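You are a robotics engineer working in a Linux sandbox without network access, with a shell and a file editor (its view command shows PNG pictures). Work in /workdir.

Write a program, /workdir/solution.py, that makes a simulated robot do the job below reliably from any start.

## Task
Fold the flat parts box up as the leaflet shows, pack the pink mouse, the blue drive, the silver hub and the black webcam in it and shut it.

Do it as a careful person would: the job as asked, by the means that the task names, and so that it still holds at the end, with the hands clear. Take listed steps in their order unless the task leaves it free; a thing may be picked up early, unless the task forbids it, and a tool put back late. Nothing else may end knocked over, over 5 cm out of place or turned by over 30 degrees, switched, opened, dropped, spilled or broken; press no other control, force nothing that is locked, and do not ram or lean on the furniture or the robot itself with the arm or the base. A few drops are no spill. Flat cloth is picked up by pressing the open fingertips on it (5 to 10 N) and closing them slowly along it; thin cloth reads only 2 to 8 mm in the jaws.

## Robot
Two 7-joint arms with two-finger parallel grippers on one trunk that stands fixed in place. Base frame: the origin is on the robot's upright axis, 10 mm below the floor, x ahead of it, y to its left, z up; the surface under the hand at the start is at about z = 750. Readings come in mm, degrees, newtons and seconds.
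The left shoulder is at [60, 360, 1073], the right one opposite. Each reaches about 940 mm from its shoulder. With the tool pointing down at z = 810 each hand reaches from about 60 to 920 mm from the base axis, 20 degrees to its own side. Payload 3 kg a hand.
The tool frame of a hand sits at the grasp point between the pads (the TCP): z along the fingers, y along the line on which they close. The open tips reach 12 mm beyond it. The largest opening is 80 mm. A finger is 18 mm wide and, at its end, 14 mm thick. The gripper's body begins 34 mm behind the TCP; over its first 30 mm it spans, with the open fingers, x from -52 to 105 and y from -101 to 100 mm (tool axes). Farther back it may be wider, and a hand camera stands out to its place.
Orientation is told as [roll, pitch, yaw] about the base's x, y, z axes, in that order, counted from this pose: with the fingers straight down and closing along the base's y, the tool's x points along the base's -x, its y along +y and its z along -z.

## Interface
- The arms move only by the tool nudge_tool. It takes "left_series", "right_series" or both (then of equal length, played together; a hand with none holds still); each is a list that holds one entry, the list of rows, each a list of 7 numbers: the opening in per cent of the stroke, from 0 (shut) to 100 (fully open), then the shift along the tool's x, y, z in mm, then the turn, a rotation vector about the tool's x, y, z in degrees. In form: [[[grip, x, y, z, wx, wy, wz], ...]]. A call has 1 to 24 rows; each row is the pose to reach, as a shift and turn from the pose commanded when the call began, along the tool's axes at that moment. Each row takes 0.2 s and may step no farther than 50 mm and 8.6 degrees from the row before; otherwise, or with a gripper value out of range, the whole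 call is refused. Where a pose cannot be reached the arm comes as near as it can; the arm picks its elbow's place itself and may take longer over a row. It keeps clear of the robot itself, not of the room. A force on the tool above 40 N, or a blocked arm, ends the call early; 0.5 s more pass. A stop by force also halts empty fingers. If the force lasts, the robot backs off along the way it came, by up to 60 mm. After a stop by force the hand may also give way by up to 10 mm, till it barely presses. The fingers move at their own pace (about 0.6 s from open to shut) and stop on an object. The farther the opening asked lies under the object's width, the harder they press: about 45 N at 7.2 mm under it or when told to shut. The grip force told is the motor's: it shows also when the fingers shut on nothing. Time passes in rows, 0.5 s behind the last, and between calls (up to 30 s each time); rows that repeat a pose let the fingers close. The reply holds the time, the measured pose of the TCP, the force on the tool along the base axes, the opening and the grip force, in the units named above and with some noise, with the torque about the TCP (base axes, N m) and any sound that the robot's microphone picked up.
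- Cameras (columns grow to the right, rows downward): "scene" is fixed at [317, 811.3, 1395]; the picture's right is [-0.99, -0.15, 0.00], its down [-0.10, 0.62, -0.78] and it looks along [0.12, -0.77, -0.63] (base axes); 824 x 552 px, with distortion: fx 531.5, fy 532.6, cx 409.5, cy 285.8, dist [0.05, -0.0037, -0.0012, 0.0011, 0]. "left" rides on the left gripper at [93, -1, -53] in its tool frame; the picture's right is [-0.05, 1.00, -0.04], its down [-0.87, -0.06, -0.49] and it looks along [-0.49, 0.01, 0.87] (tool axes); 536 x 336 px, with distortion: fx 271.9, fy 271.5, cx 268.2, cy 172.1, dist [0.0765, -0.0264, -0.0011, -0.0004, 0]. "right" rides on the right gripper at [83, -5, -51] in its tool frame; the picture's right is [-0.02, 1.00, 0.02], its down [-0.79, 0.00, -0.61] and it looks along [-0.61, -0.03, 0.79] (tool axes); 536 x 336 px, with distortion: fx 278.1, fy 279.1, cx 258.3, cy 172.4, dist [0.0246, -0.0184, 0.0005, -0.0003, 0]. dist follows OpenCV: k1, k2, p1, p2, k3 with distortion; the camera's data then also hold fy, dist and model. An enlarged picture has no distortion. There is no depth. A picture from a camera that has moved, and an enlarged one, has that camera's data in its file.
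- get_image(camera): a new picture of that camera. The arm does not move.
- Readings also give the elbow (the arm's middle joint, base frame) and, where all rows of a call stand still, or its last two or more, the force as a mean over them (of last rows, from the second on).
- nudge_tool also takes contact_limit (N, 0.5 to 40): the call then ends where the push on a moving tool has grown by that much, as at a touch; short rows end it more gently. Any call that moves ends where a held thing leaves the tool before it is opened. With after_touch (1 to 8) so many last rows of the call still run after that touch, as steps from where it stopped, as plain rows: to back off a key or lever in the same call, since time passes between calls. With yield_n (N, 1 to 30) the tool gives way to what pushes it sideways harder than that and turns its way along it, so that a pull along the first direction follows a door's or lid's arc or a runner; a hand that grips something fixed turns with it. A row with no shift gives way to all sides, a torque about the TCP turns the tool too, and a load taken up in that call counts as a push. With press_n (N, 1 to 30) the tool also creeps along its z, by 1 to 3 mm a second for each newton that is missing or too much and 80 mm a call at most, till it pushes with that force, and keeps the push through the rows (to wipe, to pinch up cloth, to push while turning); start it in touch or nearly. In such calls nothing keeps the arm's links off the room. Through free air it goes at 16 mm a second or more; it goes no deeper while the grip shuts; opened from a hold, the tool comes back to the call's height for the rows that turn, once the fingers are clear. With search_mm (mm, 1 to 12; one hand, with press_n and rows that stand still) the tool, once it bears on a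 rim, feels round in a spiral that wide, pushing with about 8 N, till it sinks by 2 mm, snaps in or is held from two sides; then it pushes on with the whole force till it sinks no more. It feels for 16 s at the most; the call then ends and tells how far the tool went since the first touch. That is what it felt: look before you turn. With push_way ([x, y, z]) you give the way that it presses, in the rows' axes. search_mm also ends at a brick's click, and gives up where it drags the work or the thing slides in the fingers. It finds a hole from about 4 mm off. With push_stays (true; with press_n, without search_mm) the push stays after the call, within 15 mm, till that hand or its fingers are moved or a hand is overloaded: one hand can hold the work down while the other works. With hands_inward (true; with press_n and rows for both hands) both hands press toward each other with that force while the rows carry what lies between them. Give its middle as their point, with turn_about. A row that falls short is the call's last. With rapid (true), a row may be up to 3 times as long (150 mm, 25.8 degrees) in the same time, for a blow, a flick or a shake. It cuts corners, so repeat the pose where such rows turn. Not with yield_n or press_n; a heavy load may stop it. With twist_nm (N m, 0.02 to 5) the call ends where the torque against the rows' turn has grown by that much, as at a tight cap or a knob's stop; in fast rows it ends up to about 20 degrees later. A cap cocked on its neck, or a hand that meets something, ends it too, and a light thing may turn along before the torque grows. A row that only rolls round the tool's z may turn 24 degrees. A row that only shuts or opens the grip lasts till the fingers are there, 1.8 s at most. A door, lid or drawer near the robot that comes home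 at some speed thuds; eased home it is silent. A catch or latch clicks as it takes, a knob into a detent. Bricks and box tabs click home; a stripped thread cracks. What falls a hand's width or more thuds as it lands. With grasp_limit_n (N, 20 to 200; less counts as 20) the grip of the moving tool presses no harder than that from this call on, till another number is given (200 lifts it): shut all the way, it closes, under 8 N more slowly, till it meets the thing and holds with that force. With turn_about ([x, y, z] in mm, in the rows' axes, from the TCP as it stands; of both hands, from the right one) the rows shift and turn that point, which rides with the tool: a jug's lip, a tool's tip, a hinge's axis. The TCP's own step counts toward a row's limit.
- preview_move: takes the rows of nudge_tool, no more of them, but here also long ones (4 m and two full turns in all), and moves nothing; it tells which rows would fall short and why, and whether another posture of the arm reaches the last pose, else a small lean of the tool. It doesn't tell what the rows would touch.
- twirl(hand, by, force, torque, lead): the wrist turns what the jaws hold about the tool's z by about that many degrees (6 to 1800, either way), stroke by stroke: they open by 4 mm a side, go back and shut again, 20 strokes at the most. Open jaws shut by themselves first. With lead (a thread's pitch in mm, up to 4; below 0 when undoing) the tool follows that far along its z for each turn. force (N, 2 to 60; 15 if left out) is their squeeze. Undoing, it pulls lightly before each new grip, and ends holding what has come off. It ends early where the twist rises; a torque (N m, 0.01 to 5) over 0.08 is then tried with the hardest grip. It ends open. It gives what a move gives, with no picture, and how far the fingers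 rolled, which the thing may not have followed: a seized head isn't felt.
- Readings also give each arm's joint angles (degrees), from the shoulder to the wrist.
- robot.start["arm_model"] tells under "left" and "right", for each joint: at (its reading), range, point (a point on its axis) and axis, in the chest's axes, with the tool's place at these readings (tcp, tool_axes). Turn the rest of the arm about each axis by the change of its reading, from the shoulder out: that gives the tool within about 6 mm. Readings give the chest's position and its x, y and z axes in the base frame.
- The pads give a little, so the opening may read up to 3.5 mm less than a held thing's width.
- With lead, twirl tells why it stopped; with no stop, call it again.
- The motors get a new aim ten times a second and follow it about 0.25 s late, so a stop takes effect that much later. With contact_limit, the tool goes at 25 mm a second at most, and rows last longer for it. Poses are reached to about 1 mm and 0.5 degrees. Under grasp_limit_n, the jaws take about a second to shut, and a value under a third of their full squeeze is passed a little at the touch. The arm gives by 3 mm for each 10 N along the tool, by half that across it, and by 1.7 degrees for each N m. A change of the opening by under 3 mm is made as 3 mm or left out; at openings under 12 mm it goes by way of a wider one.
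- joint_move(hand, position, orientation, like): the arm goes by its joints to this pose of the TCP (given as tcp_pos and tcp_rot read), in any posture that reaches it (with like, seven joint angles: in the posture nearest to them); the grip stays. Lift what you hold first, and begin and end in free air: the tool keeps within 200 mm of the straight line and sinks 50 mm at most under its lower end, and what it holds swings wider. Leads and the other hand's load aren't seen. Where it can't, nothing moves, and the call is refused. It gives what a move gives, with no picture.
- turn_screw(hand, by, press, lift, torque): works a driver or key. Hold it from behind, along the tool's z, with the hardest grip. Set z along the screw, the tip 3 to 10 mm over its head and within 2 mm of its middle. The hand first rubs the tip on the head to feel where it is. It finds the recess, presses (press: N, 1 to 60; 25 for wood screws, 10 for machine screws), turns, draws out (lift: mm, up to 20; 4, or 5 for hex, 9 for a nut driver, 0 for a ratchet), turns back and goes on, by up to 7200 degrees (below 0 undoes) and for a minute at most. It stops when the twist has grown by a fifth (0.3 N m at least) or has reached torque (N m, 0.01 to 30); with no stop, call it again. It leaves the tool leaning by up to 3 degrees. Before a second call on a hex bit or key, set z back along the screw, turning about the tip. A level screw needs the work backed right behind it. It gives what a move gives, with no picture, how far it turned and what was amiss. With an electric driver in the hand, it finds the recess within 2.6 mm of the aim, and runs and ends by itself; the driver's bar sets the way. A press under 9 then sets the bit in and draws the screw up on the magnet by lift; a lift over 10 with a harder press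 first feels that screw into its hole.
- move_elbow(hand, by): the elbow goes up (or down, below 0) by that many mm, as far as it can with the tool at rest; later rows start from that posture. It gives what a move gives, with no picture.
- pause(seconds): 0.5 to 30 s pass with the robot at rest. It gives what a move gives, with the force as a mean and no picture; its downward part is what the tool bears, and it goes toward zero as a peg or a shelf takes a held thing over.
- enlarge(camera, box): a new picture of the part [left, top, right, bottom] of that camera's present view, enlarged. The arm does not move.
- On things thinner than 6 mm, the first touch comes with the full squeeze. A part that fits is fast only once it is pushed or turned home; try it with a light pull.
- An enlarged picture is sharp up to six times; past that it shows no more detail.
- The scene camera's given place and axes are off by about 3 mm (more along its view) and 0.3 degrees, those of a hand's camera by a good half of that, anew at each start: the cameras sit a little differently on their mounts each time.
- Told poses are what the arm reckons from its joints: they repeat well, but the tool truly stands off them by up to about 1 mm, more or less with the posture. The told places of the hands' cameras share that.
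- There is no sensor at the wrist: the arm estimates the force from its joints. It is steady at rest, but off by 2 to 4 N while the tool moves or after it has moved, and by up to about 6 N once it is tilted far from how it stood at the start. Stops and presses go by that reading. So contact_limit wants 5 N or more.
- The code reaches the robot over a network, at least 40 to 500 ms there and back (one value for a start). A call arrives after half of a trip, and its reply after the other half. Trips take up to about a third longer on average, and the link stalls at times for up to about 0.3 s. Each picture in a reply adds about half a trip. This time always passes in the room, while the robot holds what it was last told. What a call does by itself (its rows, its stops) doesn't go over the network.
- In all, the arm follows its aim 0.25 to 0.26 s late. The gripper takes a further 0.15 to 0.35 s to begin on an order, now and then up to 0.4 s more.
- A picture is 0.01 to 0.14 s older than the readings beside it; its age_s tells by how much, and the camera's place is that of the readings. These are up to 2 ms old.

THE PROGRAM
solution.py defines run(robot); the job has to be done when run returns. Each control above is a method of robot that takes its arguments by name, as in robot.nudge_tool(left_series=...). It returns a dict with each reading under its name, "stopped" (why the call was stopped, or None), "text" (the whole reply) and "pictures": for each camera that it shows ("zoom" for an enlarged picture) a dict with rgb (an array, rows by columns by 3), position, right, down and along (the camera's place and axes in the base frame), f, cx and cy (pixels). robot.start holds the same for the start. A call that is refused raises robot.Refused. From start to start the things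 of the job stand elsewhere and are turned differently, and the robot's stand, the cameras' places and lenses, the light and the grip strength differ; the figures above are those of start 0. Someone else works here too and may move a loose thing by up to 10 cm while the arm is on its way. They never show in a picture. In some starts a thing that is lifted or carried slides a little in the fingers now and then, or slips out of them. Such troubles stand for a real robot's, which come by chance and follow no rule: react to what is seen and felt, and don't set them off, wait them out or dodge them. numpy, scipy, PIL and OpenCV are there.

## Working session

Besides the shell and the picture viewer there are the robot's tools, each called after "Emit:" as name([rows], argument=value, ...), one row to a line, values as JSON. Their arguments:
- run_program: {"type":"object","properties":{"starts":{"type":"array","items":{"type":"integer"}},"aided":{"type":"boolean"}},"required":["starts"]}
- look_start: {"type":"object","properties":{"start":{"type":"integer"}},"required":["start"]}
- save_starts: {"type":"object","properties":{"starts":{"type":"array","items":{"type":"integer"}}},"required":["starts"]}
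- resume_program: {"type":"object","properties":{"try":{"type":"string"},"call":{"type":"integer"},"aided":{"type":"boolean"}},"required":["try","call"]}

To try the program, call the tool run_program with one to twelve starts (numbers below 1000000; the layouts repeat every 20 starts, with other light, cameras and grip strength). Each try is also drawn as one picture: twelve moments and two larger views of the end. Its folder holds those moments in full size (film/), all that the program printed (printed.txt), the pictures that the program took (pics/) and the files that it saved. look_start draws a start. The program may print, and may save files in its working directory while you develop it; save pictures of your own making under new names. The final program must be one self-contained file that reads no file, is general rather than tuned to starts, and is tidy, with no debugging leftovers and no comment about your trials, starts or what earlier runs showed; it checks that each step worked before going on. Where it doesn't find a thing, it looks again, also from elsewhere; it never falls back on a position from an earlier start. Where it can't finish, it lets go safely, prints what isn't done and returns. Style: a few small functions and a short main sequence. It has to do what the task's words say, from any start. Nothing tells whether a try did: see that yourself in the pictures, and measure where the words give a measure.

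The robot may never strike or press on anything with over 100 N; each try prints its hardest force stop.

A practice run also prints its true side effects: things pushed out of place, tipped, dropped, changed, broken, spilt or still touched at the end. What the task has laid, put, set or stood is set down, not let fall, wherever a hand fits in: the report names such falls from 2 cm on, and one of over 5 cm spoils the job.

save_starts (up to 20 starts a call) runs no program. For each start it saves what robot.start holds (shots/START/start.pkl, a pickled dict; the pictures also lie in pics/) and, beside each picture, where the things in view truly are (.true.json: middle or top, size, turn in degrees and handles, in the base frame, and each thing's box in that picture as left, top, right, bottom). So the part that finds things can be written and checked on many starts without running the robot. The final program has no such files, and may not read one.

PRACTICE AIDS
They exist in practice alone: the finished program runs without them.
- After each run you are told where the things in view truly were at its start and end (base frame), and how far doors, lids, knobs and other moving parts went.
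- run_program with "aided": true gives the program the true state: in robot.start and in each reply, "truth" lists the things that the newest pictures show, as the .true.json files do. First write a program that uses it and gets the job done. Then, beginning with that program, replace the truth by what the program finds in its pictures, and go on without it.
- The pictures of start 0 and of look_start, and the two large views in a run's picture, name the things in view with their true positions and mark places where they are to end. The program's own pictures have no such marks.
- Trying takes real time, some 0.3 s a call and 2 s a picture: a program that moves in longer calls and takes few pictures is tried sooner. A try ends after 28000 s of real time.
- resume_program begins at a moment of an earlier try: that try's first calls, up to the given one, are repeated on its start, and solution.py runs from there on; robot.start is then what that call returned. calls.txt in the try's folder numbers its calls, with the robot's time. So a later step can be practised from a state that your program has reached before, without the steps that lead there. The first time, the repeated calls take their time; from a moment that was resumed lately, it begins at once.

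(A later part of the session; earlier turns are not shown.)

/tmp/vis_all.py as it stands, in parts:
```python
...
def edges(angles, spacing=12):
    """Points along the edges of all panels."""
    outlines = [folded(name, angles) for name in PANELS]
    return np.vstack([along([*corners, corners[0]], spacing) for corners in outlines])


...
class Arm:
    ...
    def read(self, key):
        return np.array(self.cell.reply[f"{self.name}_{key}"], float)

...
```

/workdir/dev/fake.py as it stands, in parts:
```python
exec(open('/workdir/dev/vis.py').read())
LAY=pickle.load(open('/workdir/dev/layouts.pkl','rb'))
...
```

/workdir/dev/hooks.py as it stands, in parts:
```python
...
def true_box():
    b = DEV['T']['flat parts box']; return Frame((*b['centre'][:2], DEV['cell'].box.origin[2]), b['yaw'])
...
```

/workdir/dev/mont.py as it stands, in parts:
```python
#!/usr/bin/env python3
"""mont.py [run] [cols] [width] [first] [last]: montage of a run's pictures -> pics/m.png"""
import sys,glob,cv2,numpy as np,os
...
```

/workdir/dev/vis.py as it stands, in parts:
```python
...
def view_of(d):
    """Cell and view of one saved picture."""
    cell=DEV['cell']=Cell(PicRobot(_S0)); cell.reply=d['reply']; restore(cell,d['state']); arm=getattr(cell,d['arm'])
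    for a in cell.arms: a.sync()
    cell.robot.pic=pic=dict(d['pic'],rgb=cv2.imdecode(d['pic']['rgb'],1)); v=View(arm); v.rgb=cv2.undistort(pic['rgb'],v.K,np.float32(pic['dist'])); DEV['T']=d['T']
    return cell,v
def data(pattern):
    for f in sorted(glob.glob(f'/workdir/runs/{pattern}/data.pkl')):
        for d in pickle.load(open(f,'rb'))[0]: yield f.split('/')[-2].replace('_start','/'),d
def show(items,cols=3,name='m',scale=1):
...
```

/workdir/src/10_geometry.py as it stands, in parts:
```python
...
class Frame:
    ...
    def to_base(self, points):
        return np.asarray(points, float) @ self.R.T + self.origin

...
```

Emit:
run_program(starts=[5,13,19,6], aided=true)

```text
start 5: the program ran to its end; ended at 151 s after 85 calls; force stops 1, the hardest at 40 N; side effects: sp box is still touched; picture: runs/095_start5/film.png
truly, at the start (base frame, mm): flat parts box middle [512.0, 245.0, 739.0], turned -13.0 degrees; pink mouse middle [396.0, -223.0, 754.0], turned 66.0 degrees; flat parts box inside top [512.0, 247.0, 741.0], turned -13.0 degrees; blue drive middle [602.0, -51.0, 746.0], turned 83.0 degrees; silver hub middle [564.0, -283.0, 747.0], turned -108.0 degrees; black webcam middle [495.0, -42.0, 750.0], turned -64.0 degrees; flat parts box front wall middle [489.0, 143.0, 739.0], turned to -0.0 degrees (shut 90.0, open 0.0); flat parts box wall top middle [484.0, 118.0, 739.0], turned to -0.0 degrees (shut 90.0, open 0.0); flat parts box left side middle [391.0, 272.0, 739.0], turned to -0.0 degrees (shut 90.0, open 0.0); flat parts box left front ear middle [368.0, 168.0, 739.0], turned to -0.0 degrees (shut 90.0, open 0.0); flat parts box inner wall middle [478.0, 93.0, 739.0], turned to 0.0 degrees (shut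 90.0, open 0.0); flat parts box back wall middle [535.0, 347.0, 739.0], turned to -0.0 degrees (shut 90.0, open 0.0); flat parts box right side middle [633.0, 218.0, 739.0], turned to 0.0 degrees (shut 90.0, open 0.0); flat parts box right front ear middle [610.0, 114.0, 739.0], turned to -0.0 degrees (shut 90.0, open 0.0); flat parts box left back ear middle [414.0, 373.0, 739.0], turned to 0.0 degrees (shut 90.0, open 0.0); flat parts box right back ear middle [656.0, 319.0, 739.0], turned to 0.0 degrees (shut 90.0, open 0.0)
truly, at the end (base frame, mm): flat parts box middle [499.0, 249.0, 739.0], turned -13.0 degrees; pink mouse middle [396.0, -223.0, 754.0], turned 66.0 degrees; flat parts box inside top [499.0, 251.0, 741.0], turned -13.0 degrees; blue drive middle [602.0, -51.0, 746.0], turned 83.0 degrees; silver hub middle [564.0, -283.0, 747.0], turned -108.0 degrees; black webcam middle [495.0, -42.0, 750.0], turned -64.0 degrees; flat parts box right side middle [617.0, 221.0, 751.0], turned to 30.3 degrees (shut 90.0, open 0.0); flat parts box right back ear middle [640.0, 322.0, 751.0], turned to 0.0 degrees (shut 90.0, open 0.0); flat parts box right front ear middle [592.0, 118.0, 751.0], turned to -0.0 degrees (shut 90.0, open 0.0); flat parts box front wall middle [475.0, 148.0, 739.0], turned to 0.0 degrees (shut 90.0, open 0.0); flat parts box back wall middle [523.0, 351.0, 739.0], turned to 0.0 degrees (shut 90.0, open 0.0); flat parts box wall top middle [469.0, 123.0, 739.0], turned to -0.0 degrees (shut 90.0, open 0.0); flat parts box inner wall middle [463.0, 98.0, 739.0], turned to -0.0 degrees (shut 90.0, open 0.0); flat parts box right lid wing middle [658.0, 424.0, 739.0], turned to 0.1 degrees (shut 90.0, open 0.0); flat parts box lid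 middle [546.0, 447.0, 739.0], turned to -0.0 degrees (shut 90.0, open 0.0); flat parts box left side middle [378.0, 278.0, 739.0], turned to 0.0 degrees (shut 90.0, open 0.0)
truly, parts that move: flat parts box front wall turns from 90 (shut) to 0 (open) degrees: -0 at the start, -0 to 0.1 on the way, 0 at the end; flat parts box wall top turns from 90 (shut) to 0 (open) degrees: -0 at the start, -0 to -0 on the way, -0 at the end; flat parts box left side turns from 90 (shut) to 0 (open) degrees: -0 at the start, -0 to -0 on the way, 0 at the end; flat parts box left front ear turns from 90 (shut) to 0 (open) degrees: -0 at the start, -0 to -0 on the way, 0 at the end; flat parts box inner wall turns from 90 (shut) to 0 (open) degrees: 0 at the start, 0 to 0 on the way, -0 at the end; flat parts box back wall turns from 90 (shut) to 0 (open) degrees: -0 at the start, -0 to -0 on the way, 0 at the end; flat parts box right side turns from 90 (shut) to 0 (open) degrees: 0 at the start, 0 to 63.5 on the way, 30.3 at the end; flat parts box right front ear turns from 90 (shut) to 0 (open) degrees: -0 at the start, -0 to -0 on the way, -0 at the end
@0 survey  
@27 crease_panel rs rs=30 e1,1,2 #85 roll_edge 40 N  FAIL the left arm stopped in row 2 (left hand): the force on the tool passe
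@85 end

start 13: the program ran to its end; ended at 42 s after 19 calls; force stops 0; side effects: none; picture: runs/095_start13/film.png
truly, at the start (base frame, mm): flat parts box middle [526.0, 209.0, 736.0], turned 0.0 degrees; pink mouse middle [547.0, -215.0, 749.0], turned -137.0 degrees; flat parts box inside top [526.0, 211.0, 737.0], turned 0.0 degrees; blue drive middle [591.0, -72.0, 743.0], turned 83.0 degrees; silver hub middle [462.0, -30.0, 743.0], turned -172.0 degrees; black webcam middle [462.0, -137.0, 747.0], turned 110.0 degrees; flat parts box right back ear middle [650.0, 312.0, 736.0], turned to 0.0 degrees (shut 90.0, open 0.0); flat parts box right side middle [650.0, 209.0, 736.0], turned to 0.0 degrees (shut 90.0, open 0.0); box leaflet middle [861.0, 247.0, 867.0], turned -88.0 degrees; flat parts box back wall middle [527.0, 314.0, 736.0], turned to -0.0 degrees (shut 90.0, open 0.0); flat parts box right lid wing middle [641.0, 415.0, 736.0], turned to 0.0 degrees (shut 90.0, open 0.0); flat parts box lid middle [527.0, 413.0, 736.0], turned to 0.0 degrees (shut 90.0, open 0.0); flat parts box right front ear middle [649.0, 102.0, 736.0], turned to -0.0 degrees (shut 90.0, open 0.0); flat parts box front wall middle [525.0, 105.0, 736.0], turned to -0.0 degrees (shut 90.0, open 0.0); flat parts box wall top middle [525.0, 79.0, 736.0], turned to -0.0 degrees (shut 90.0, open 0.0); flat parts box left back ear middle [403.0, 314.0, 736.0], turned to 0.0 degrees (shut 90.0, open 0.0)
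truly, at the end (base frame, mm): flat parts box middle [526.0, 209.0, 736.0], turned 0.0 degrees; pink mouse middle [547.0, -215.0, 749.0], turned -137.0 degrees; flat parts box inside top [526.0, 211.0, 737.0], turned 0.0 degrees; blue drive middle [591.0, -72.0, 743.0], turned 83.0 degrees; silver hub middle [462.0, -30.0, 743.0], turned -172.0 degrees; black webcam middle [462.0, -137.0, 747.0], turned 110.0 degrees; flat parts box lid flap middle [528.0, 507.0, 736.0], turned to 0.0 degrees (shut 90.0, open 0.0); flat parts box left lid wing middle [413.0, 416.0, 736.0], turned to 0.0 degrees (shut 90.0, open 0.0); flat parts box lid middle [527.0, 413.0, 736.0], turned to 0.0 degrees (shut 90.0, open 0.0); flat parts box left back ear middle [403.0, 314.0, 736.0], turned to 0.0 degrees (shut 90.0, open 0.0); flat parts box back wall middle [527.0, 314.0, 736.0], turned to -0.0 degrees (shut 90.0, open 0.0); flat parts box right lid wing middle [641.0, 415.0, 736.0], turned to 0.0 degrees (shut 90.0, open 0.0); flat parts box right back ear middle [650.0, 312.0, 736.0], turned to 0.0 degrees (shut 90.0, open 0.0); flat parts box left side middle [402.0, 210.0, 736.0], turned to 0.0 degrees (shut 90.0, open 0.0)
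truly, parts that move: flat parts box right back ear turns from 90 (shut) to 0 (open) degrees: 0 at the start, 0 to 0 on the way, 0 at the end; flat parts box right side turns from 90 (shut) to 0 (open) degrees: 0 at the start, 0 to 0 on the way, 0 at the end; flat parts box back wall turns from 90 (shut) to 0 (open) degrees: -0 at the start, -0 to -0 on the way, -0 at the end; flat parts box right lid wing turns from 90 (shut) to 0 (open) degrees: 0 at the start, 0 to 0 on the way, 0 at the end; flat parts box lid turns from 90 (shut) to 0 (open) degrees: 0 at the start, 0 to 0 on the way, 0 at the end; flat parts box right front ear turns from 90 (shut) to 0 (open) degrees: -0 at the start, -0 to -0 on the way, -0 at the end; flat parts box front wall turns from 90 (shut) to 0 (open) degrees: -0 at the start, -0 to -0 on the way, -0 at the end; flat parts box wall top turns from 90 (shut) to 0 (open) degrees: -0 at the start, -0 to -0 on the way, -0 at the end
@0 survey  FAIL the box is nowhere to be seen
@19 end

start 19: the program ran to its end; ended at 229 s after 153 calls; force stops 0; side effects: sp box right side is still touched; sp box left side is still touched; picture: runs/095_start19/film.png
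truly, at the start (base frame, mm): flat parts box middle [489.0, 233.0, 746.0], turned -5.0 degrees; pink mouse middle [491.0, -108.0, 761.0], turned -3.0 degrees; flat parts box inside top [489.0, 235.0, 748.0], turned -5.0 degrees; blue drive middle [434.0, 4.0, 753.0], turned -40.0 degrees; silver hub middle [394.0, -79.0, 753.0], turned -39.0 degrees; black webcam middle [662.0, -43.0, 758.0], turned -126.0 degrees; flat parts box back wall middle [498.0, 337.0, 746.0], turned to -0.0 degrees (shut 90.0, open 0.0); flat parts box front wall middle [480.0, 129.0, 746.0], turned to -0.0 degrees (shut 90.0, open 0.0); flat parts box left side middle [365.0, 244.0, 746.0], turned to 0.0 degrees (shut 90.0, open 0.0); flat parts box right side middle [613.0, 222.0, 746.0], turned to 0.0 degrees (shut 90.0, open 0.0); flat parts box wall top middle [477.0, 104.0, 746.0], turned to -0.0 degrees (shut 90.0, open 0.0); flat parts box left back ear middle [375.0, 348.0, 746.0], turned to 0.0 degrees (shut 90.0, open 0.0); flat parts box inner wall middle [475.0, 78.0, 746.0], turned to 0.0 degrees (shut 90.0, open 0.0); flat parts box left front ear middle [356.0, 138.0, 746.0], turned to -0.0 degrees (shut 90.0, open 0.0); flat parts box right back ear middle [622.0, 325.0, 746.0], turned to 0.0 degrees (shut 90.0, open 0.0); flat parts box right front ear middle [603.0, 116.0, 746.0], turned to -0.0 degrees (shut 90.0, open 0.0)
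truly, at the end (base frame, mm): flat parts box middle [514.0, 256.0, 775.0], turned -1.0 degrees; pink mouse middle [491.0, -108.0, 761.0], turned -3.0 degrees; flat parts box inside top [514.0, 258.0, 776.0], turned -1.0 degrees; blue drive middle [434.0, 4.0, 753.0], turned -40.0 degrees; silver hub middle [394.0, -79.0, 753.0], turned -39.0 degrees; flat parts box left front ear middle [412.0, 159.0, 821.0], turned to 0.0 degrees (shut 90.0, open 0.0); flat parts box right back ear middle [617.0, 360.0, 774.0], turned to -0.0 degrees (shut 90.0, open 0.0); flat parts box right side middle [615.0, 260.0, 798.0], turned to 89.9 degrees (shut 90.0, open 0.0); flat parts box left side middle [414.0, 263.0, 797.0], turned to 94.5 degrees (shut 90.0, open 0.0); flat parts box front wall middle [512.0, 155.0, 799.0], turned to 0.0 degrees (shut 90.0, open 0.0); flat parts box back wall middle [516.0, 358.0, 752.0], turned to 2.4 degrees (shut 90.0, open 0.0); flat parts box wall top middle [512.0, 129.0, 805.0], turned to -0.0 degrees (shut 90.0, open 0.0); flat parts box inner wall middle [511.0, 105.0, 811.0], turned to 0.0 degrees (shut 90.0, open 0.0); flat parts box right lid wing middle [632.0, 457.0, 749.0], turned to 1.4 degrees (shut 90.0, open 0.0); flat parts box right front ear middle [613.0, 156.0, 822.0], turned to 0.0 degrees (shut 90.0, open 0.0); flat parts box left back ear middle [416.0, 364.0, 773.0], turned to 0.7 degrees (shut 90.0, open 0.0)
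truly, parts that move: flat parts box back wall turns from 90 (shut) to 0 (open) degrees: -0 at the start, -0 to 2.6 on the way, 2.4 at the end; flat parts box front wall turns from 90 (shut) to 0 (open) degrees: -0 at the start, -0 to 0.1 on the way, 0 at the end; flat parts box left side turns from 90 (shut) to 0 (open) degrees: 0 at the start, 0 to 94.5 on the way, 94.5 at the end; flat parts box right side turns from 90 (shut) to 0 (open) degrees: 0 at the start, 0 to 131.1 on the way, 89.9 at the end; flat parts box wall top turns from 90 (shut) to 0 (open) degrees: -0 at the start, -0 to -0 on the way, -0 at the end; flat parts box left back ear turns from 90 (shut) to 0 (open) degrees: 0 at the start, 0 to 1.4 on the way, 0.7 at the end; flat parts box inner wall turns from 90 (shut) to 0 (open) degrees: 0 at the start, 0 to 0 on the way, 0 at the end; flat parts box left front ear turns from 90 (shut) to 0 (open) degrees: -0 at the start, -0 to -0 on the way, 0 at the end
@0 survey  
@27 crease_panel rs rs=72 e1,1,1,1,0,1,1 
@128 place_box t e0 
@138 fold_left_si ls=94 l=11 rs=90 e0 #153 lift_left right hand out of reach, approached as f FAIL the right arm does not reach
@153 end

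start 6: the program ran to its end; ended at 205 s after 110 calls; force stops 1, the hardest at 40 N; side effects: sp box is still touched; picture: runs/095_start6/film.png
truly, at the start (base frame, mm): flat parts box middle [587.0, 218.0, 747.0], turned -11.0 degrees; pink mouse middle [399.0, -247.0, 760.0], turned 4.0 degrees; flat parts box inside top [587.0, 219.0, 749.0], turned -11.0 degrees; blue drive middle [555.0, -117.0, 754.0], turned -115.0 degrees; silver hub middle [470.0, -36.0, 755.0], turned -119.0 degrees; black webcam middle [652.0, -151.0, 759.0], turned -47.0 degrees; flat parts box back wall middle [608.0, 320.0, 747.0], turned to -0.0 degrees (shut 90.0, open 0.0); flat parts box right side middle [709.0, 193.0, 747.0], turned to 0.0 degrees (shut 90.0, open 0.0); flat parts box front wall middle [567.0, 115.0, 747.0], turned to -0.0 degrees (shut 90.0, open 0.0); flat parts box left side middle [465.0, 242.0, 747.0], turned to 0.0 degrees (shut 90.0, open 0.0); flat parts box right back ear middle [729.0, 295.0, 747.0], turned to 0.0 degrees (shut 90.0, open 0.0); flat parts box wall top middle [561.0, 90.0, 747.0], turned to -0.0 degrees (shut 90.0, open 0.0); flat parts box left back ear middle [486.0, 344.0, 747.0], turned to 0.0 degrees (shut 90.0, open 0.0); flat parts box right front ear middle [688.0, 89.0, 747.0], turned to -0.0 degrees (shut 90.0, open 0.0); flat parts box inner wall middle [556.0, 65.0, 747.0], turned to 0.0 degrees (shut 90.0, open 0.0); flat parts box left front ear middle [444.0, 138.0, 747.0], turned to -0.0 degrees (shut 90.0, open 0.0)
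truly, at the end (base frame, mm): flat parts box middle [537.0, 231.0, 747.0], turned -14.0 degrees; pink mouse middle [399.0, -247.0, 760.0], turned 4.0 degrees; flat parts box inside top [538.0, 233.0, 749.0], turned -14.0 degrees; blue drive middle [555.0, -117.0, 754.0], turned -115.0 degrees; silver hub middle [470.0, -36.0, 755.0], turned -119.0 degrees; black webcam middle [652.0, -151.0, 759.0], turned -47.0 degrees; flat parts box right side middle [656.0, 202.0, 756.0], turned to 23.2 degrees (shut 90.0, open 0.0); flat parts box right back ear middle [681.0, 302.0, 756.0], turned to 0.0 degrees (shut 90.0, open 0.0); flat parts box right front ear middle [630.0, 98.0, 756.0], turned to -0.0 degrees (shut 90.0, open 0.0); flat parts box back wall middle [563.0, 333.0, 747.0], turned to -0.0 degrees (shut 90.0, open 0.0); flat parts box front wall middle [512.0, 130.0, 748.0], turned to 0.3 degrees (shut 90.0, open 0.0); flat parts box wall top middle [506.0, 105.0, 748.0], turned to 0.0 degrees (shut 90.0, open 0.0); flat parts box inner wall middle [500.0, 81.0, 748.0], turned to 0.0 degrees (shut 90.0, open 0.0); flat parts box right lid wing middle [698.0, 404.0, 747.0], turned to 0.0 degrees (shut 90.0, open 0.0); flat parts box lid middle [587.0, 429.0, 747.0], turned to -0.0 degrees (shut 90.0, open 0.0); flat parts box left side middle [417.0, 262.0, 747.0], turned to 0.1 degrees (shut 90.0, open 0.0)
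truly, parts that move: flat parts box back wall turns from 90 (shut) to 0 (open) degrees: -0 at the start, -0 to -0 on the way, -0 at the end; flat parts box right side turns from 90 (shut) to 0 (open) degrees: 0 at the start, 0 to 49.9 on the way, 23.2 at the end; flat parts box front wall turns from 90 (shut) to 0 (open) degrees: -0 at the start, -0 to 0.5 on the way, 0.3 at the end; flat parts box left side turns from 90 (shut) to 0 (open) degrees: 0 at the start, 0 to 0.1 on the way, 0.1 at the end; flat parts box right back ear turns from 90 (shut) to 0 (open) degrees: 0 at the start, 0 to 0 on the way, 0 at the end; flat parts box wall top turns from 90 (shut) to 0 (open) degrees: -0 at the start, -0 to -0 on the way, 0 at the end; flat parts box left back ear turns from 90 (shut) to 0 (open) degrees: 0 at the start, 0 to 0 on the way, 0 at the end; flat parts box right front ear turns from 90 (shut) to 0 (open) degrees: -0 at the start, -0 to -0 on the way, -0 at the end
@0 survey  
@27 crease_panel rs rs=23 e1,1,0,0,0 #110 roll_edge 40 N  FAIL the left arm stopped in row 2 (left hand): the force on the tool passe
@110 end
```

```bash
cd /workdir && sed -n '/crease_panel/,$p' runs/095_start5/log.txt | cut -c1-110
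```

```text
===== crease_panel rs
#28 stand_by r 95,-763,280 ln0 F0,0,1 g80.1:0N 
#29 reach l 111,-0,110 ln0 F-1,1,1 g40.0:0N 
   way 0 of 6
#30 LOOK True {'rs': 0} box+0,+0,-0.7
#31 descend l 110,-0,110 ln2 F-1,1,-0 g80.1:0N box+0,+0,-0.7
#32 descend l 111,-0,110 ln2 F-1,1,-0 g80.1:0N box+0,+0,-0.7
#33 descend l 110,0,32 ln2 F-1,-1,-0 g80.1:0N box+0,+0,-0.7
#34 descend l 111,0,7 ln2 F-1,0,2 g80.1:0N box+0,+0,-0.7
#35 roll_edge l 111,0,2 ln2 F-3,1,8 g79.9:0N box+0,+0,-0.7
#36 roll_edge l 111,0,2 ln2 F-13,1,27 g79.9:0N box+0,+0,-0.7
#37 roll_edge l 112,-0,2 ln2 F-4,0,26 g76.6:0N box+3,-0,-0.7
#38 roll_edge l 112,-0,2 ln2 F-1,0,27 g74.8:5N box+3,-0,-0.7
#39 roll_edge l 112,-0,2 ln2 F-2,1,29 g74.8:6N box+3,-0,-0.7
#40 roll_edge l 112,0,4 ln2 F1,2,23 g74.1:19N box+3,-0,-0.7 rs=6
#41 roll_edge l 111,0,7 ln6 F0,2,27 g73.7:16N box+3,-0,-0.7 rs=13
#42 roll_edge l 110,-0,11 ln11 F2,2,27 g72.4:18N box+3,-0,-0.7 rs=23
#43 roll_edge l 108,-0,14 ln17 F2,1,31 g70.6:18N box+3,-0,-0.7 rs=33
#44 roll_edge l 107,-0,17 ln19 F1,3,28 g69.3:16N box+3,-0,-0.7 rs=38
#45 lift_off l 106,-0,17 ln19 F0,2,20 g71.3:0N box+1,-0,-0.7 rs=15
#46 lift_off l 102,0,19 ln20 F0,2,-0 g68.2:0N box+0,+0,-0.7
#47 lift_off l 107,0,24 ln20 F-2,1,-1 g80.1:0N box+0,+0,-0.7
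#48 rise l 108,0,110 ln20 F-0,1,-2 g80.1:0N box+0,+0,-0.7
#49 reach l 113,0,130 ln10 F-1,1,-0 g80.1:0N box+0,+0,-0.7
#50 reach l 111,0,111 ln0 F0,0,1 g80.1:0N box+0,+0,-0.7
   way 0 of 6
#51 LOOK True {'rs': 15} 
#52 descend l 109,0,110 ln0 F-0,1,1 g80.1:0N 
#53 descend l 109,0,110 ln0 F-0,1,1 g80.1:0N 
#54 descend l 110,-0,35 ln0 F-0,-0,2 g80.1:0N 
#55 descend l 109,1,10 ln0 F-1,0,1 g80.1:0N 
#56 roll_edge l 110,0,3 ln0 F-1,0,6 g80.1:0N 
#57 roll_edge l 110,0,3 ln0 F-1,1,12 g80.1:0N 
#58 roll_edge l 109,0,3 ln0 F-2,1,14 g77.2:0N 
#59 roll_edge l 108,0,3 ln0 F2,-0,11 g74.6:1N 
#60 roll_edge l 108,0,3 ln0 F3,0,13 g70.8:1N 
#61 roll_edge l 107,0,3 ln0 F4,2,13 g68.4:3N box-3,+1,-0.5
#62 roll_edge l 107,-0,3 ln0 F1,1,21 g68.6:3N box-3,+1,-0.5
#63 roll_edge l 106,-0,6 ln5 F-0,0,25 g67.5:11N box-3,+1,-0.5 rs=23
#64 roll_edge l 105,0,10 ln10 F1,2,23 g64.9:16N box-3,+1,-0.5 rs=33
#65 roll_edge l 103,0,14 ln15 F3,2,22 g62.7:14N box-3,+1,-0.5 rs=42
#66 roll_edge l 101,-0,17 ln21 F4,2,23 g59.2:12N box-3,+1,-0.5 rs=53
#67 roll_edge l 98,0,21 ln26 F3,2,25 g55.2:9N box-3,+1,-0.5 rs=64
#68 lift_off l 95,-0,19 ln26 F2,2,17 g54.1:0N box-5,+0,-0.5 rs=30
#69 lift_off l 93,0,22 ln26 F1,1,-1 g55.2:0N box-8,+2,-0.5
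#70 lift_off l 104,0,31 ln26 F-2,2,0 g80.1:0N box-9,+2,-0.5
#71 rise l 103,1,109 ln26 F-0,2,-1 g80.1:0N box-9,+2,-0.5
#72 reach l 113,1,130 ln13 F-1,1,-1 g80.1:0N box-9,+2,-0.5
#73 reach l 111,0,110 ln0 F-0,1,1 g80.1:0N box-9,+2,-0.5
   way 0 of 6
#74 LOOK True {'rs': 30} box-1,+2,-0.2
#75 descend l 105,1,110 ln3 F1,0,1 g80.1:0N box-1,+2,-0.2
#76 descend l 104,0,110 ln3 F1,0,0 g80.1:0N box-1,+2,-0.2
#77 descend l 105,0,36 ln3 F-0,1,2 g80.1:0N box-1,+2,-0.2
#78 descend l 104,-0,12 ln3 F-1,1,1 g80.1:0N box-1,+2,-0.2
#79 roll_edge l 104,-0,5 ln3 F-1,1,5 g80.1:0N box-1,+2,-0.2
#80 roll_edge l 104,-0,5 ln2 F-3,1,12 g80.1:0N box+0,+2,-0.2
#81 roll_edge l 104,-0,5 ln2 F-1,2,12 g77.0:1N box+1,+1,-0.2
#82 roll_edge l 104,-0,5 ln3 F0,-0,12 g75.7:6N box+1,+1,-0.2
#83 roll_edge l 104,-0,5 ln2 F0,1,20 g75.9:7N box+1,+1,-0.2
#84 roll_edge l 103,0,9 ln8 F-0,1,20 g71.1:12N box+1,+1,-0.2 rs=43
#85 roll_edge l 102,0,12 ln10 F0,1,4 g75.2:0N box-6,+2,-0.2 rs=30
   !! stopped in row 2 (left hand): 40 N 
FAIL the left arm stopped in row 2 (left hand): the force on the tool passe
```

```bash
cd /workdir && sed -n '/crease_panel/,$p' runs/095_start6/log.txt | cut -c1-110; echo; cat runs/095_start13/log.txt | cut -c1-120; tail -22 runs/095_start19/log.txt | cut -c1-150
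```

```text
===== crease_panel rs
#28 stand_by r -3,-752,280 ln0 F2,-1,-1 g80.1:0N 
#29 reach l 110,1,110 ln0 F-1,-1,1 g40.0:0N 
   way 0 of 6
#30 LOOK True {'rs': 0} 
#31 descend l 110,0,110 ln2 F-2,-2,2 g80.1:0N 
#32 descend l 110,0,110 ln2 F-2,-2,2 g80.1:0N 
#33 descend l 111,-0,32 ln2 F-0,-0,2 g80.1:0N 
#34 descend l 110,-0,7 ln2 F-1,-2,0 g80.1:0N 
#35 roll_edge l 111,-0,2 ln2 F-4,-1,6 g79.6:0N 
#36 roll_edge l 111,-0,2 ln2 F-16,0,28 g79.2:0N 
#37 roll_edge l 111,-0,2 ln2 F-8,-1,26 g79.2:0N 
#38 roll_edge l 112,0,2 ln2 F-3,-1,28 g75.5:2N box+3,+1,-0.0
#39 roll_edge l 112,-0,2 ln2 F4,1,25 g74.3:10N box+4,+1,-0.0
#40 roll_edge l 112,-0,2 ln2 F3,1,29 g74.3:9N box+4,+1,-0.0
#41 roll_edge l 113,-0,4 ln2 F2,-1,27 g72.8:12N box+4,+1,-0.0 rs=6
#42 roll_edge l 112,-0,7 ln6 F4,1,28 g72.2:10N box+4,+1,-0.0 rs=13
#43 roll_edge l 111,0,11 ln11 F5,-1,26 g70.7:14N box+4,+1,-0.0 rs=22
#44 roll_edge l 109,-0,14 ln17 F4,1,30 g69.2:11N box+3,+1,-0.0 rs=32
#45 roll_edge l 108,0,17 ln20 F4,0,30 g67.0:14N box+3,+1,-0.0 rs=38
#46 lift_off l 106,-0,16 ln20 F0,0,22 g65.5:0N box+2,+0,-0.0 rs=15
#47 lift_off l 102,0,19 ln20 F1,-1,4 g66.5:0N box-3,+1,-0.0
#48 lift_off l 108,0,22 ln20 F-1,-1,-0 g80.1:0N box-5,+1,-0.0
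#49 rise l 108,-0,110 ln20 F1,-1,1 g80.1:0N box-5,+1,-0.0
#50 reach l 113,0,130 ln10 F-2,-2,1 g80.1:0N box-5,+1,-0.0
#51 reach l 111,-0,110 ln0 F-1,-2,0 g80.1:0N box-5,+1,-0.0
   way 0 of 6
#52 LOOK True {'rs': 15} 
#53 descend l 110,0,110 ln1 F-1,-1,2 g80.1:0N 
#54 descend l 110,0,110 ln1 F-1,-1,2 g80.1:0N 
#55 descend l 109,0,35 ln1 F-0,-2,2 g80.1:0N 
#56 descend l 109,-0,9 ln1 F-1,0,2 g80.1:0N 
#57 roll_edge l 109,0,3 ln0 F-1,1,5 g80.1:0N 
#58 roll_edge l 110,0,3 ln0 F-4,1,13 g80.1:0N 
#59 roll_edge l 109,0,3 ln0 F-1,-1,12 g77.4:1N 
#60 roll_edge l 108,-0,3 ln0 F1,1,13 g75.1:4N box+2,+0,+0.2
#61 roll_edge l 108,-0,3 ln0 F-1,1,21 g75.3:5N box+2,+0,+0.2
#62 roll_edge l 108,-0,6 ln5 F-4,-1,24 g74.1:7N box+2,+0,+0.2 rs=24
#63 roll_edge l 108,-0,10 ln10 F2,-0,21 g66.6:0N box-4,+1,-0.8 rs=16
#64 roll_edge l 105,0,12 ln15 F-1,0,23 g62.6:0N box-4,+1,-0.8
#65 roll_edge l 104,0,16 ln21 F3,0,24 g61.4:0N box-4,+1,-0.8
#66 roll_edge l 100,-0,19 ln25 F1,1,24 g55.9:0N box-4,+1,-0.8
#67 lift_off l 100,-0,20 ln26 F3,1,18 g56.3:0N box-4,+1,-0.8
#68 lift_off l 95,0,21 ln26 F1,-1,4 g57.6:0N box-10,+2,-0.8
#69 lift_off l 104,-0,27 ln26 F1,-1,1 g79.7:0N box-13,+2,-0.8
#70 rise l 103,0,110 ln26 F0,0,0 g79.7:0N box-13,+2,-0.8
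#71 reach l 113,1,131 ln13 F0,-1,1 g79.7:0N box-13,+2,-0.8
#72 reach l 111,0,110 ln0 F-1,-2,1 g79.7:0N box-13,+2,-0.8
   way 0 of 6
#73 LOOK True {'rs': 16} 
#74 descend l 109,0,110 ln1 F2,-1,1 g79.7:0N 
#75 descend l 109,0,110 ln1 F2,-1,2 g79.7:0N 
#76 descend l 109,0,35 ln1 F-0,-1,0 g79.7:0N 
#77 descend l 108,0,10 ln1 F-1,-0,1 g79.7:0N 
#78 roll_edge l 109,0,3 ln0 F-2,-1,7 g79.9:0N 
#79 roll_edge l 110,0,3 ln0 F-3,0,13 g80.1:1N 
#80 roll_edge l 109,0,3 ln0 F-1,-1,14 g77.2:0N 
#81 roll_edge l 108,0,3 ln0 F3,-1,11 g75.0:2N 
#82 roll_edge l 107,-0,3 ln0 F4,-2,11 g72.4:3N box-2,+1,-0.1
#83 roll_edge l 106,-0,3 ln1 F3,-2,13 g69.5:5N box-4,+0,-0.1
#84 roll_edge l 106,-0,3 ln0 F1,-0,21 g69.7:5N box-4,+0,-0.1
#85 roll_edge l 105,-0,6 ln5 F-3,0,23 g68.7:9N box-4,+0,-0.1 rs=24
#86 roll_edge l 104,-0,9 ln10 F-2,-1,21 g60.0:3N box-10,+1,-1.1
#87 roll_edge l 103,-0,12 ln15 F2,2,22 g59.2:2N box-10,+1,-1.1 rs=32
#88 roll_edge l 101,0,16 ln21 F3,1,25 g57.5:5N box-10,+1,-1.1 rs=39
#89 roll_edge l 98,-0,19 ln26 F4,-0,26 g55.1:7N box-10,+1,-1.1 rs=49
#90 lift_off l 98,-0,20 ln26 F5,-0,18 g54.6:5N box-10,+1,-1.1
#91 lift_off l 93,0,21 ln26 F2,0,2 g55.1:0N box-18,+1,-1.1 rs=24
#92 lift_off l 103,-0,29 ln26 F-0,1,1 g80.1:0N box-23,+1,-1.1
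#93 rise l 103,0,110 ln26 F1,0,0 g80.1:0N box-23,+1,-1.1
#94 reach l 113,-0,130 ln13 F-1,-1,1 g80.1:0N box-23,+1,-1.1
#95 reach l 111,0,110 ln0 F-1,1,2 g80.1:0N box-23,+1,-1.1
   way 0 of 6
#96 LOOK True {'rs': 24} 
#97 reach l 111,-0,110 ln0 F-0,-3,1 g80.1:0N 
   way 0 of 6
#98 LOOK True {'rs': 24} 
#99 descend l 107,-1,110 ln0 F-2,-3,1 g80.1:0N 
#100 descend l 107,-0,110 ln0 F-2,-2,1 g80.1:0N 
#101 descend l 107,0,34 ln0 F-2,-2,-0 g80.1:0N 
#102 descend l 107,0,10 ln0 F-3,-0,2 g80.1:0N 
#103 roll_edge l 107,0,3 ln0 F-1,0,5 g80.1:0N 
#104 roll_edge l 107,0,3 ln0 F-3,1,12 g80.1:0N 
#105 roll_edge l 106,-0,3 ln0 F-1,0,13 g77.2:0N 
#106 roll_edge l 106,-0,3 ln0 F1,1,13 g75.7:3N 
#107 roll_edge l 106,-0,2 ln0 F-1,1,22 g75.8:3N 
#108 roll_edge l 105,-0,6 ln5 F-4,-0,24 g74.0:7N rs=33
#109 roll_edge l 103,-0,10 ln10 F-2,-2,19 g71.1:8N rs=44
#110 roll_edge l 101,0,12 ln12 F-1,0,4 g61.4:0N box-12,+2,-1.3 rs=23
   !! stopped in row 2 (left hand): 40 N 
FAIL the left arm stopped in row 2 (left hand): the force on the tool passe

===== survey
#1 rise l 618,277,330 ln0 F-1,-1,-2 g80.0:0N box+526,+209,+0.0
#2 rise r 528,-245,330 ln0 F0,0,0 g80.0:0N box+526,+209,+0.0
#3 stand_by l 441,520,280 ln0 F1,-3,-2 g80.0:0N box+526,+209,+0.0
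#4 reach r 350,-200,330 ln0 F1,-1,1 g80.0:0N box+526,+209,+0.0
   way 0 of 1
#6 stand_by r 440,-520,280 ln0 F-2,0,0 g80.0:0N box+526,+209,+0.0
#7 reach l 351,200,330 ln0 F2,0,-1 g80.0:0N box+526,+209,+0.0
   way 0 of 1
#9 stand_by l 440,520,280 ln0 F-1,-0,-2 g80.0:0N box+526,+209,+0.0
#10 reach r 560,-149,330 ln0 F2,-1,2 g80.0:0N box+526,+209,+0.0
   way 0 of 1
#12 stand_by r 441,-519,280 ln0 F-0,0,2 g80.0:0N box+526,+209,+0.0
#13 reach l 560,200,330 ln0 F-3,-1,-2 g80.0:0N box+526,+209,+0.0
   way 0 of 1
#15 stand_by l 441,520,280 ln0 F-1,-0,-1 g80.0:0N box+526,+209,+0.0
#16 reach r 400,-21,330 ln0 F-2,-2,-0 g80.0:0N box+526,+209,+0.0
   way 0 of 1
#18 reach r 420,-381,330 ln0 F2,0,1 g80.0:0N box+526,+209,+0.0
   way 0 of 1
FAIL the box is nowhere to be seen
#137 let_go l 101,45,26 ln0 F-1,1,1 g31.9:0N box-0,-2,+0.4 rs=72
#138 rise l 101,45,111 ln0 F-0,-0,1 g31.9:0N box-0,-2,+0.4
===== fold_left_si
#139 reach l 102,55,110 ln0 F-1,-1,1 g31.9:0N box-0,-2,+0.4
   way 1 of 6
#140 LOOK True {} 
#141 descend l 101,55,110 ln0 F-0,-1,1 g65.9:0N 
#142 descend l 101,55,110 ln0 F-1,-1,1 g65.9:0N 
#143 descend l 101,55,51 ln0 F0,-0,1 g65.9:0N 
#144 descend l 102,55,26 ln0 F0,0,1 g65.9:0N 
#145 take_hold l 102,54,27 ln0 F0,0,5 g2.7:33N box+1,-1,+0.2 rs=90
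#146 lift_left l 101,63,43 ln14 F-1,0,0 g2.7:33N box-0,+4,+0.2 TILT14 bw=3 l=11
#147 reach r -143,-57,110 ln42 F-2,-1,4 g79.9:0N box-0,+3,+0.2 TILT14
   way 1 of 4
#148 descend r -143,-58,110 ln42 F-2,-1,4 g36.2:0N box-0,+3,+0.2 TILT14
#149 descend r -143,-58,110 ln42 F-2,-1,4 g36.2:0N box-0,+3,+0.2 TILT14
#150 descend r -143,-57,69 ln42 F-3,-1,2 g36.2:0N box-0,+3,+0.2 TILT14
#151 descend r -143,-57,45 ln42 F-1,-1,2 g36.2:0N box-0,+3,+0.2 TILT14
#152 lift_left r -123,-51,66 ln42 F-3,-2,2 g3.2:15N box+1,+3,+0.2 TILT13 ls=46
#153 lift_left r -99,-50,73 ln15 F-1,-0,1 g2.7:13N box+1,+3,+0.2 TILT13 ls=94
   !! right hand out of reach, approached as far as the arm can: row 10 (row 10: the arm would meet the other arm; s
FAIL the right arm does not reach
```

```bash
cd /workdir && export OMP_NUM_THREADS=1 && cat > /tmp/a.py <<'E'
exec(open('/workdir/dev/vis.py').read())
it=[]
for n,d in data('095_start13'):
    c,v=view_of(d); print(d['arm'], v.arm.white)
    t=true_box(); t.origin[2]=734.5
    im=v.rgb.copy(); 
    it.append((v,t.to_base(edges({}))))
ims=[]
show(it,3,scale=.8)
im=cv2.imread('pics/m.png'); m=np.vstack([np.hstack([cv2.resize(np.uint8(v.card*100+100),None,fx=.8,fy=.8) for v,_ in it[i:i+3]]) for i in (0,3)])
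cv2.imwrite('pics/m.png',np.vstack([im,cv2.cvtColor(m,8)]))
E
python3 /tmp/a.py
```

```text
right [4.7 4.7 4.6]
left [4.7 4.7 4.7]
right [4.7 4.7 4.6]
left [4.7 4.7 4.7]
right [4.7 4.7 4.6]
right [4.7 4.7 4.6]
```

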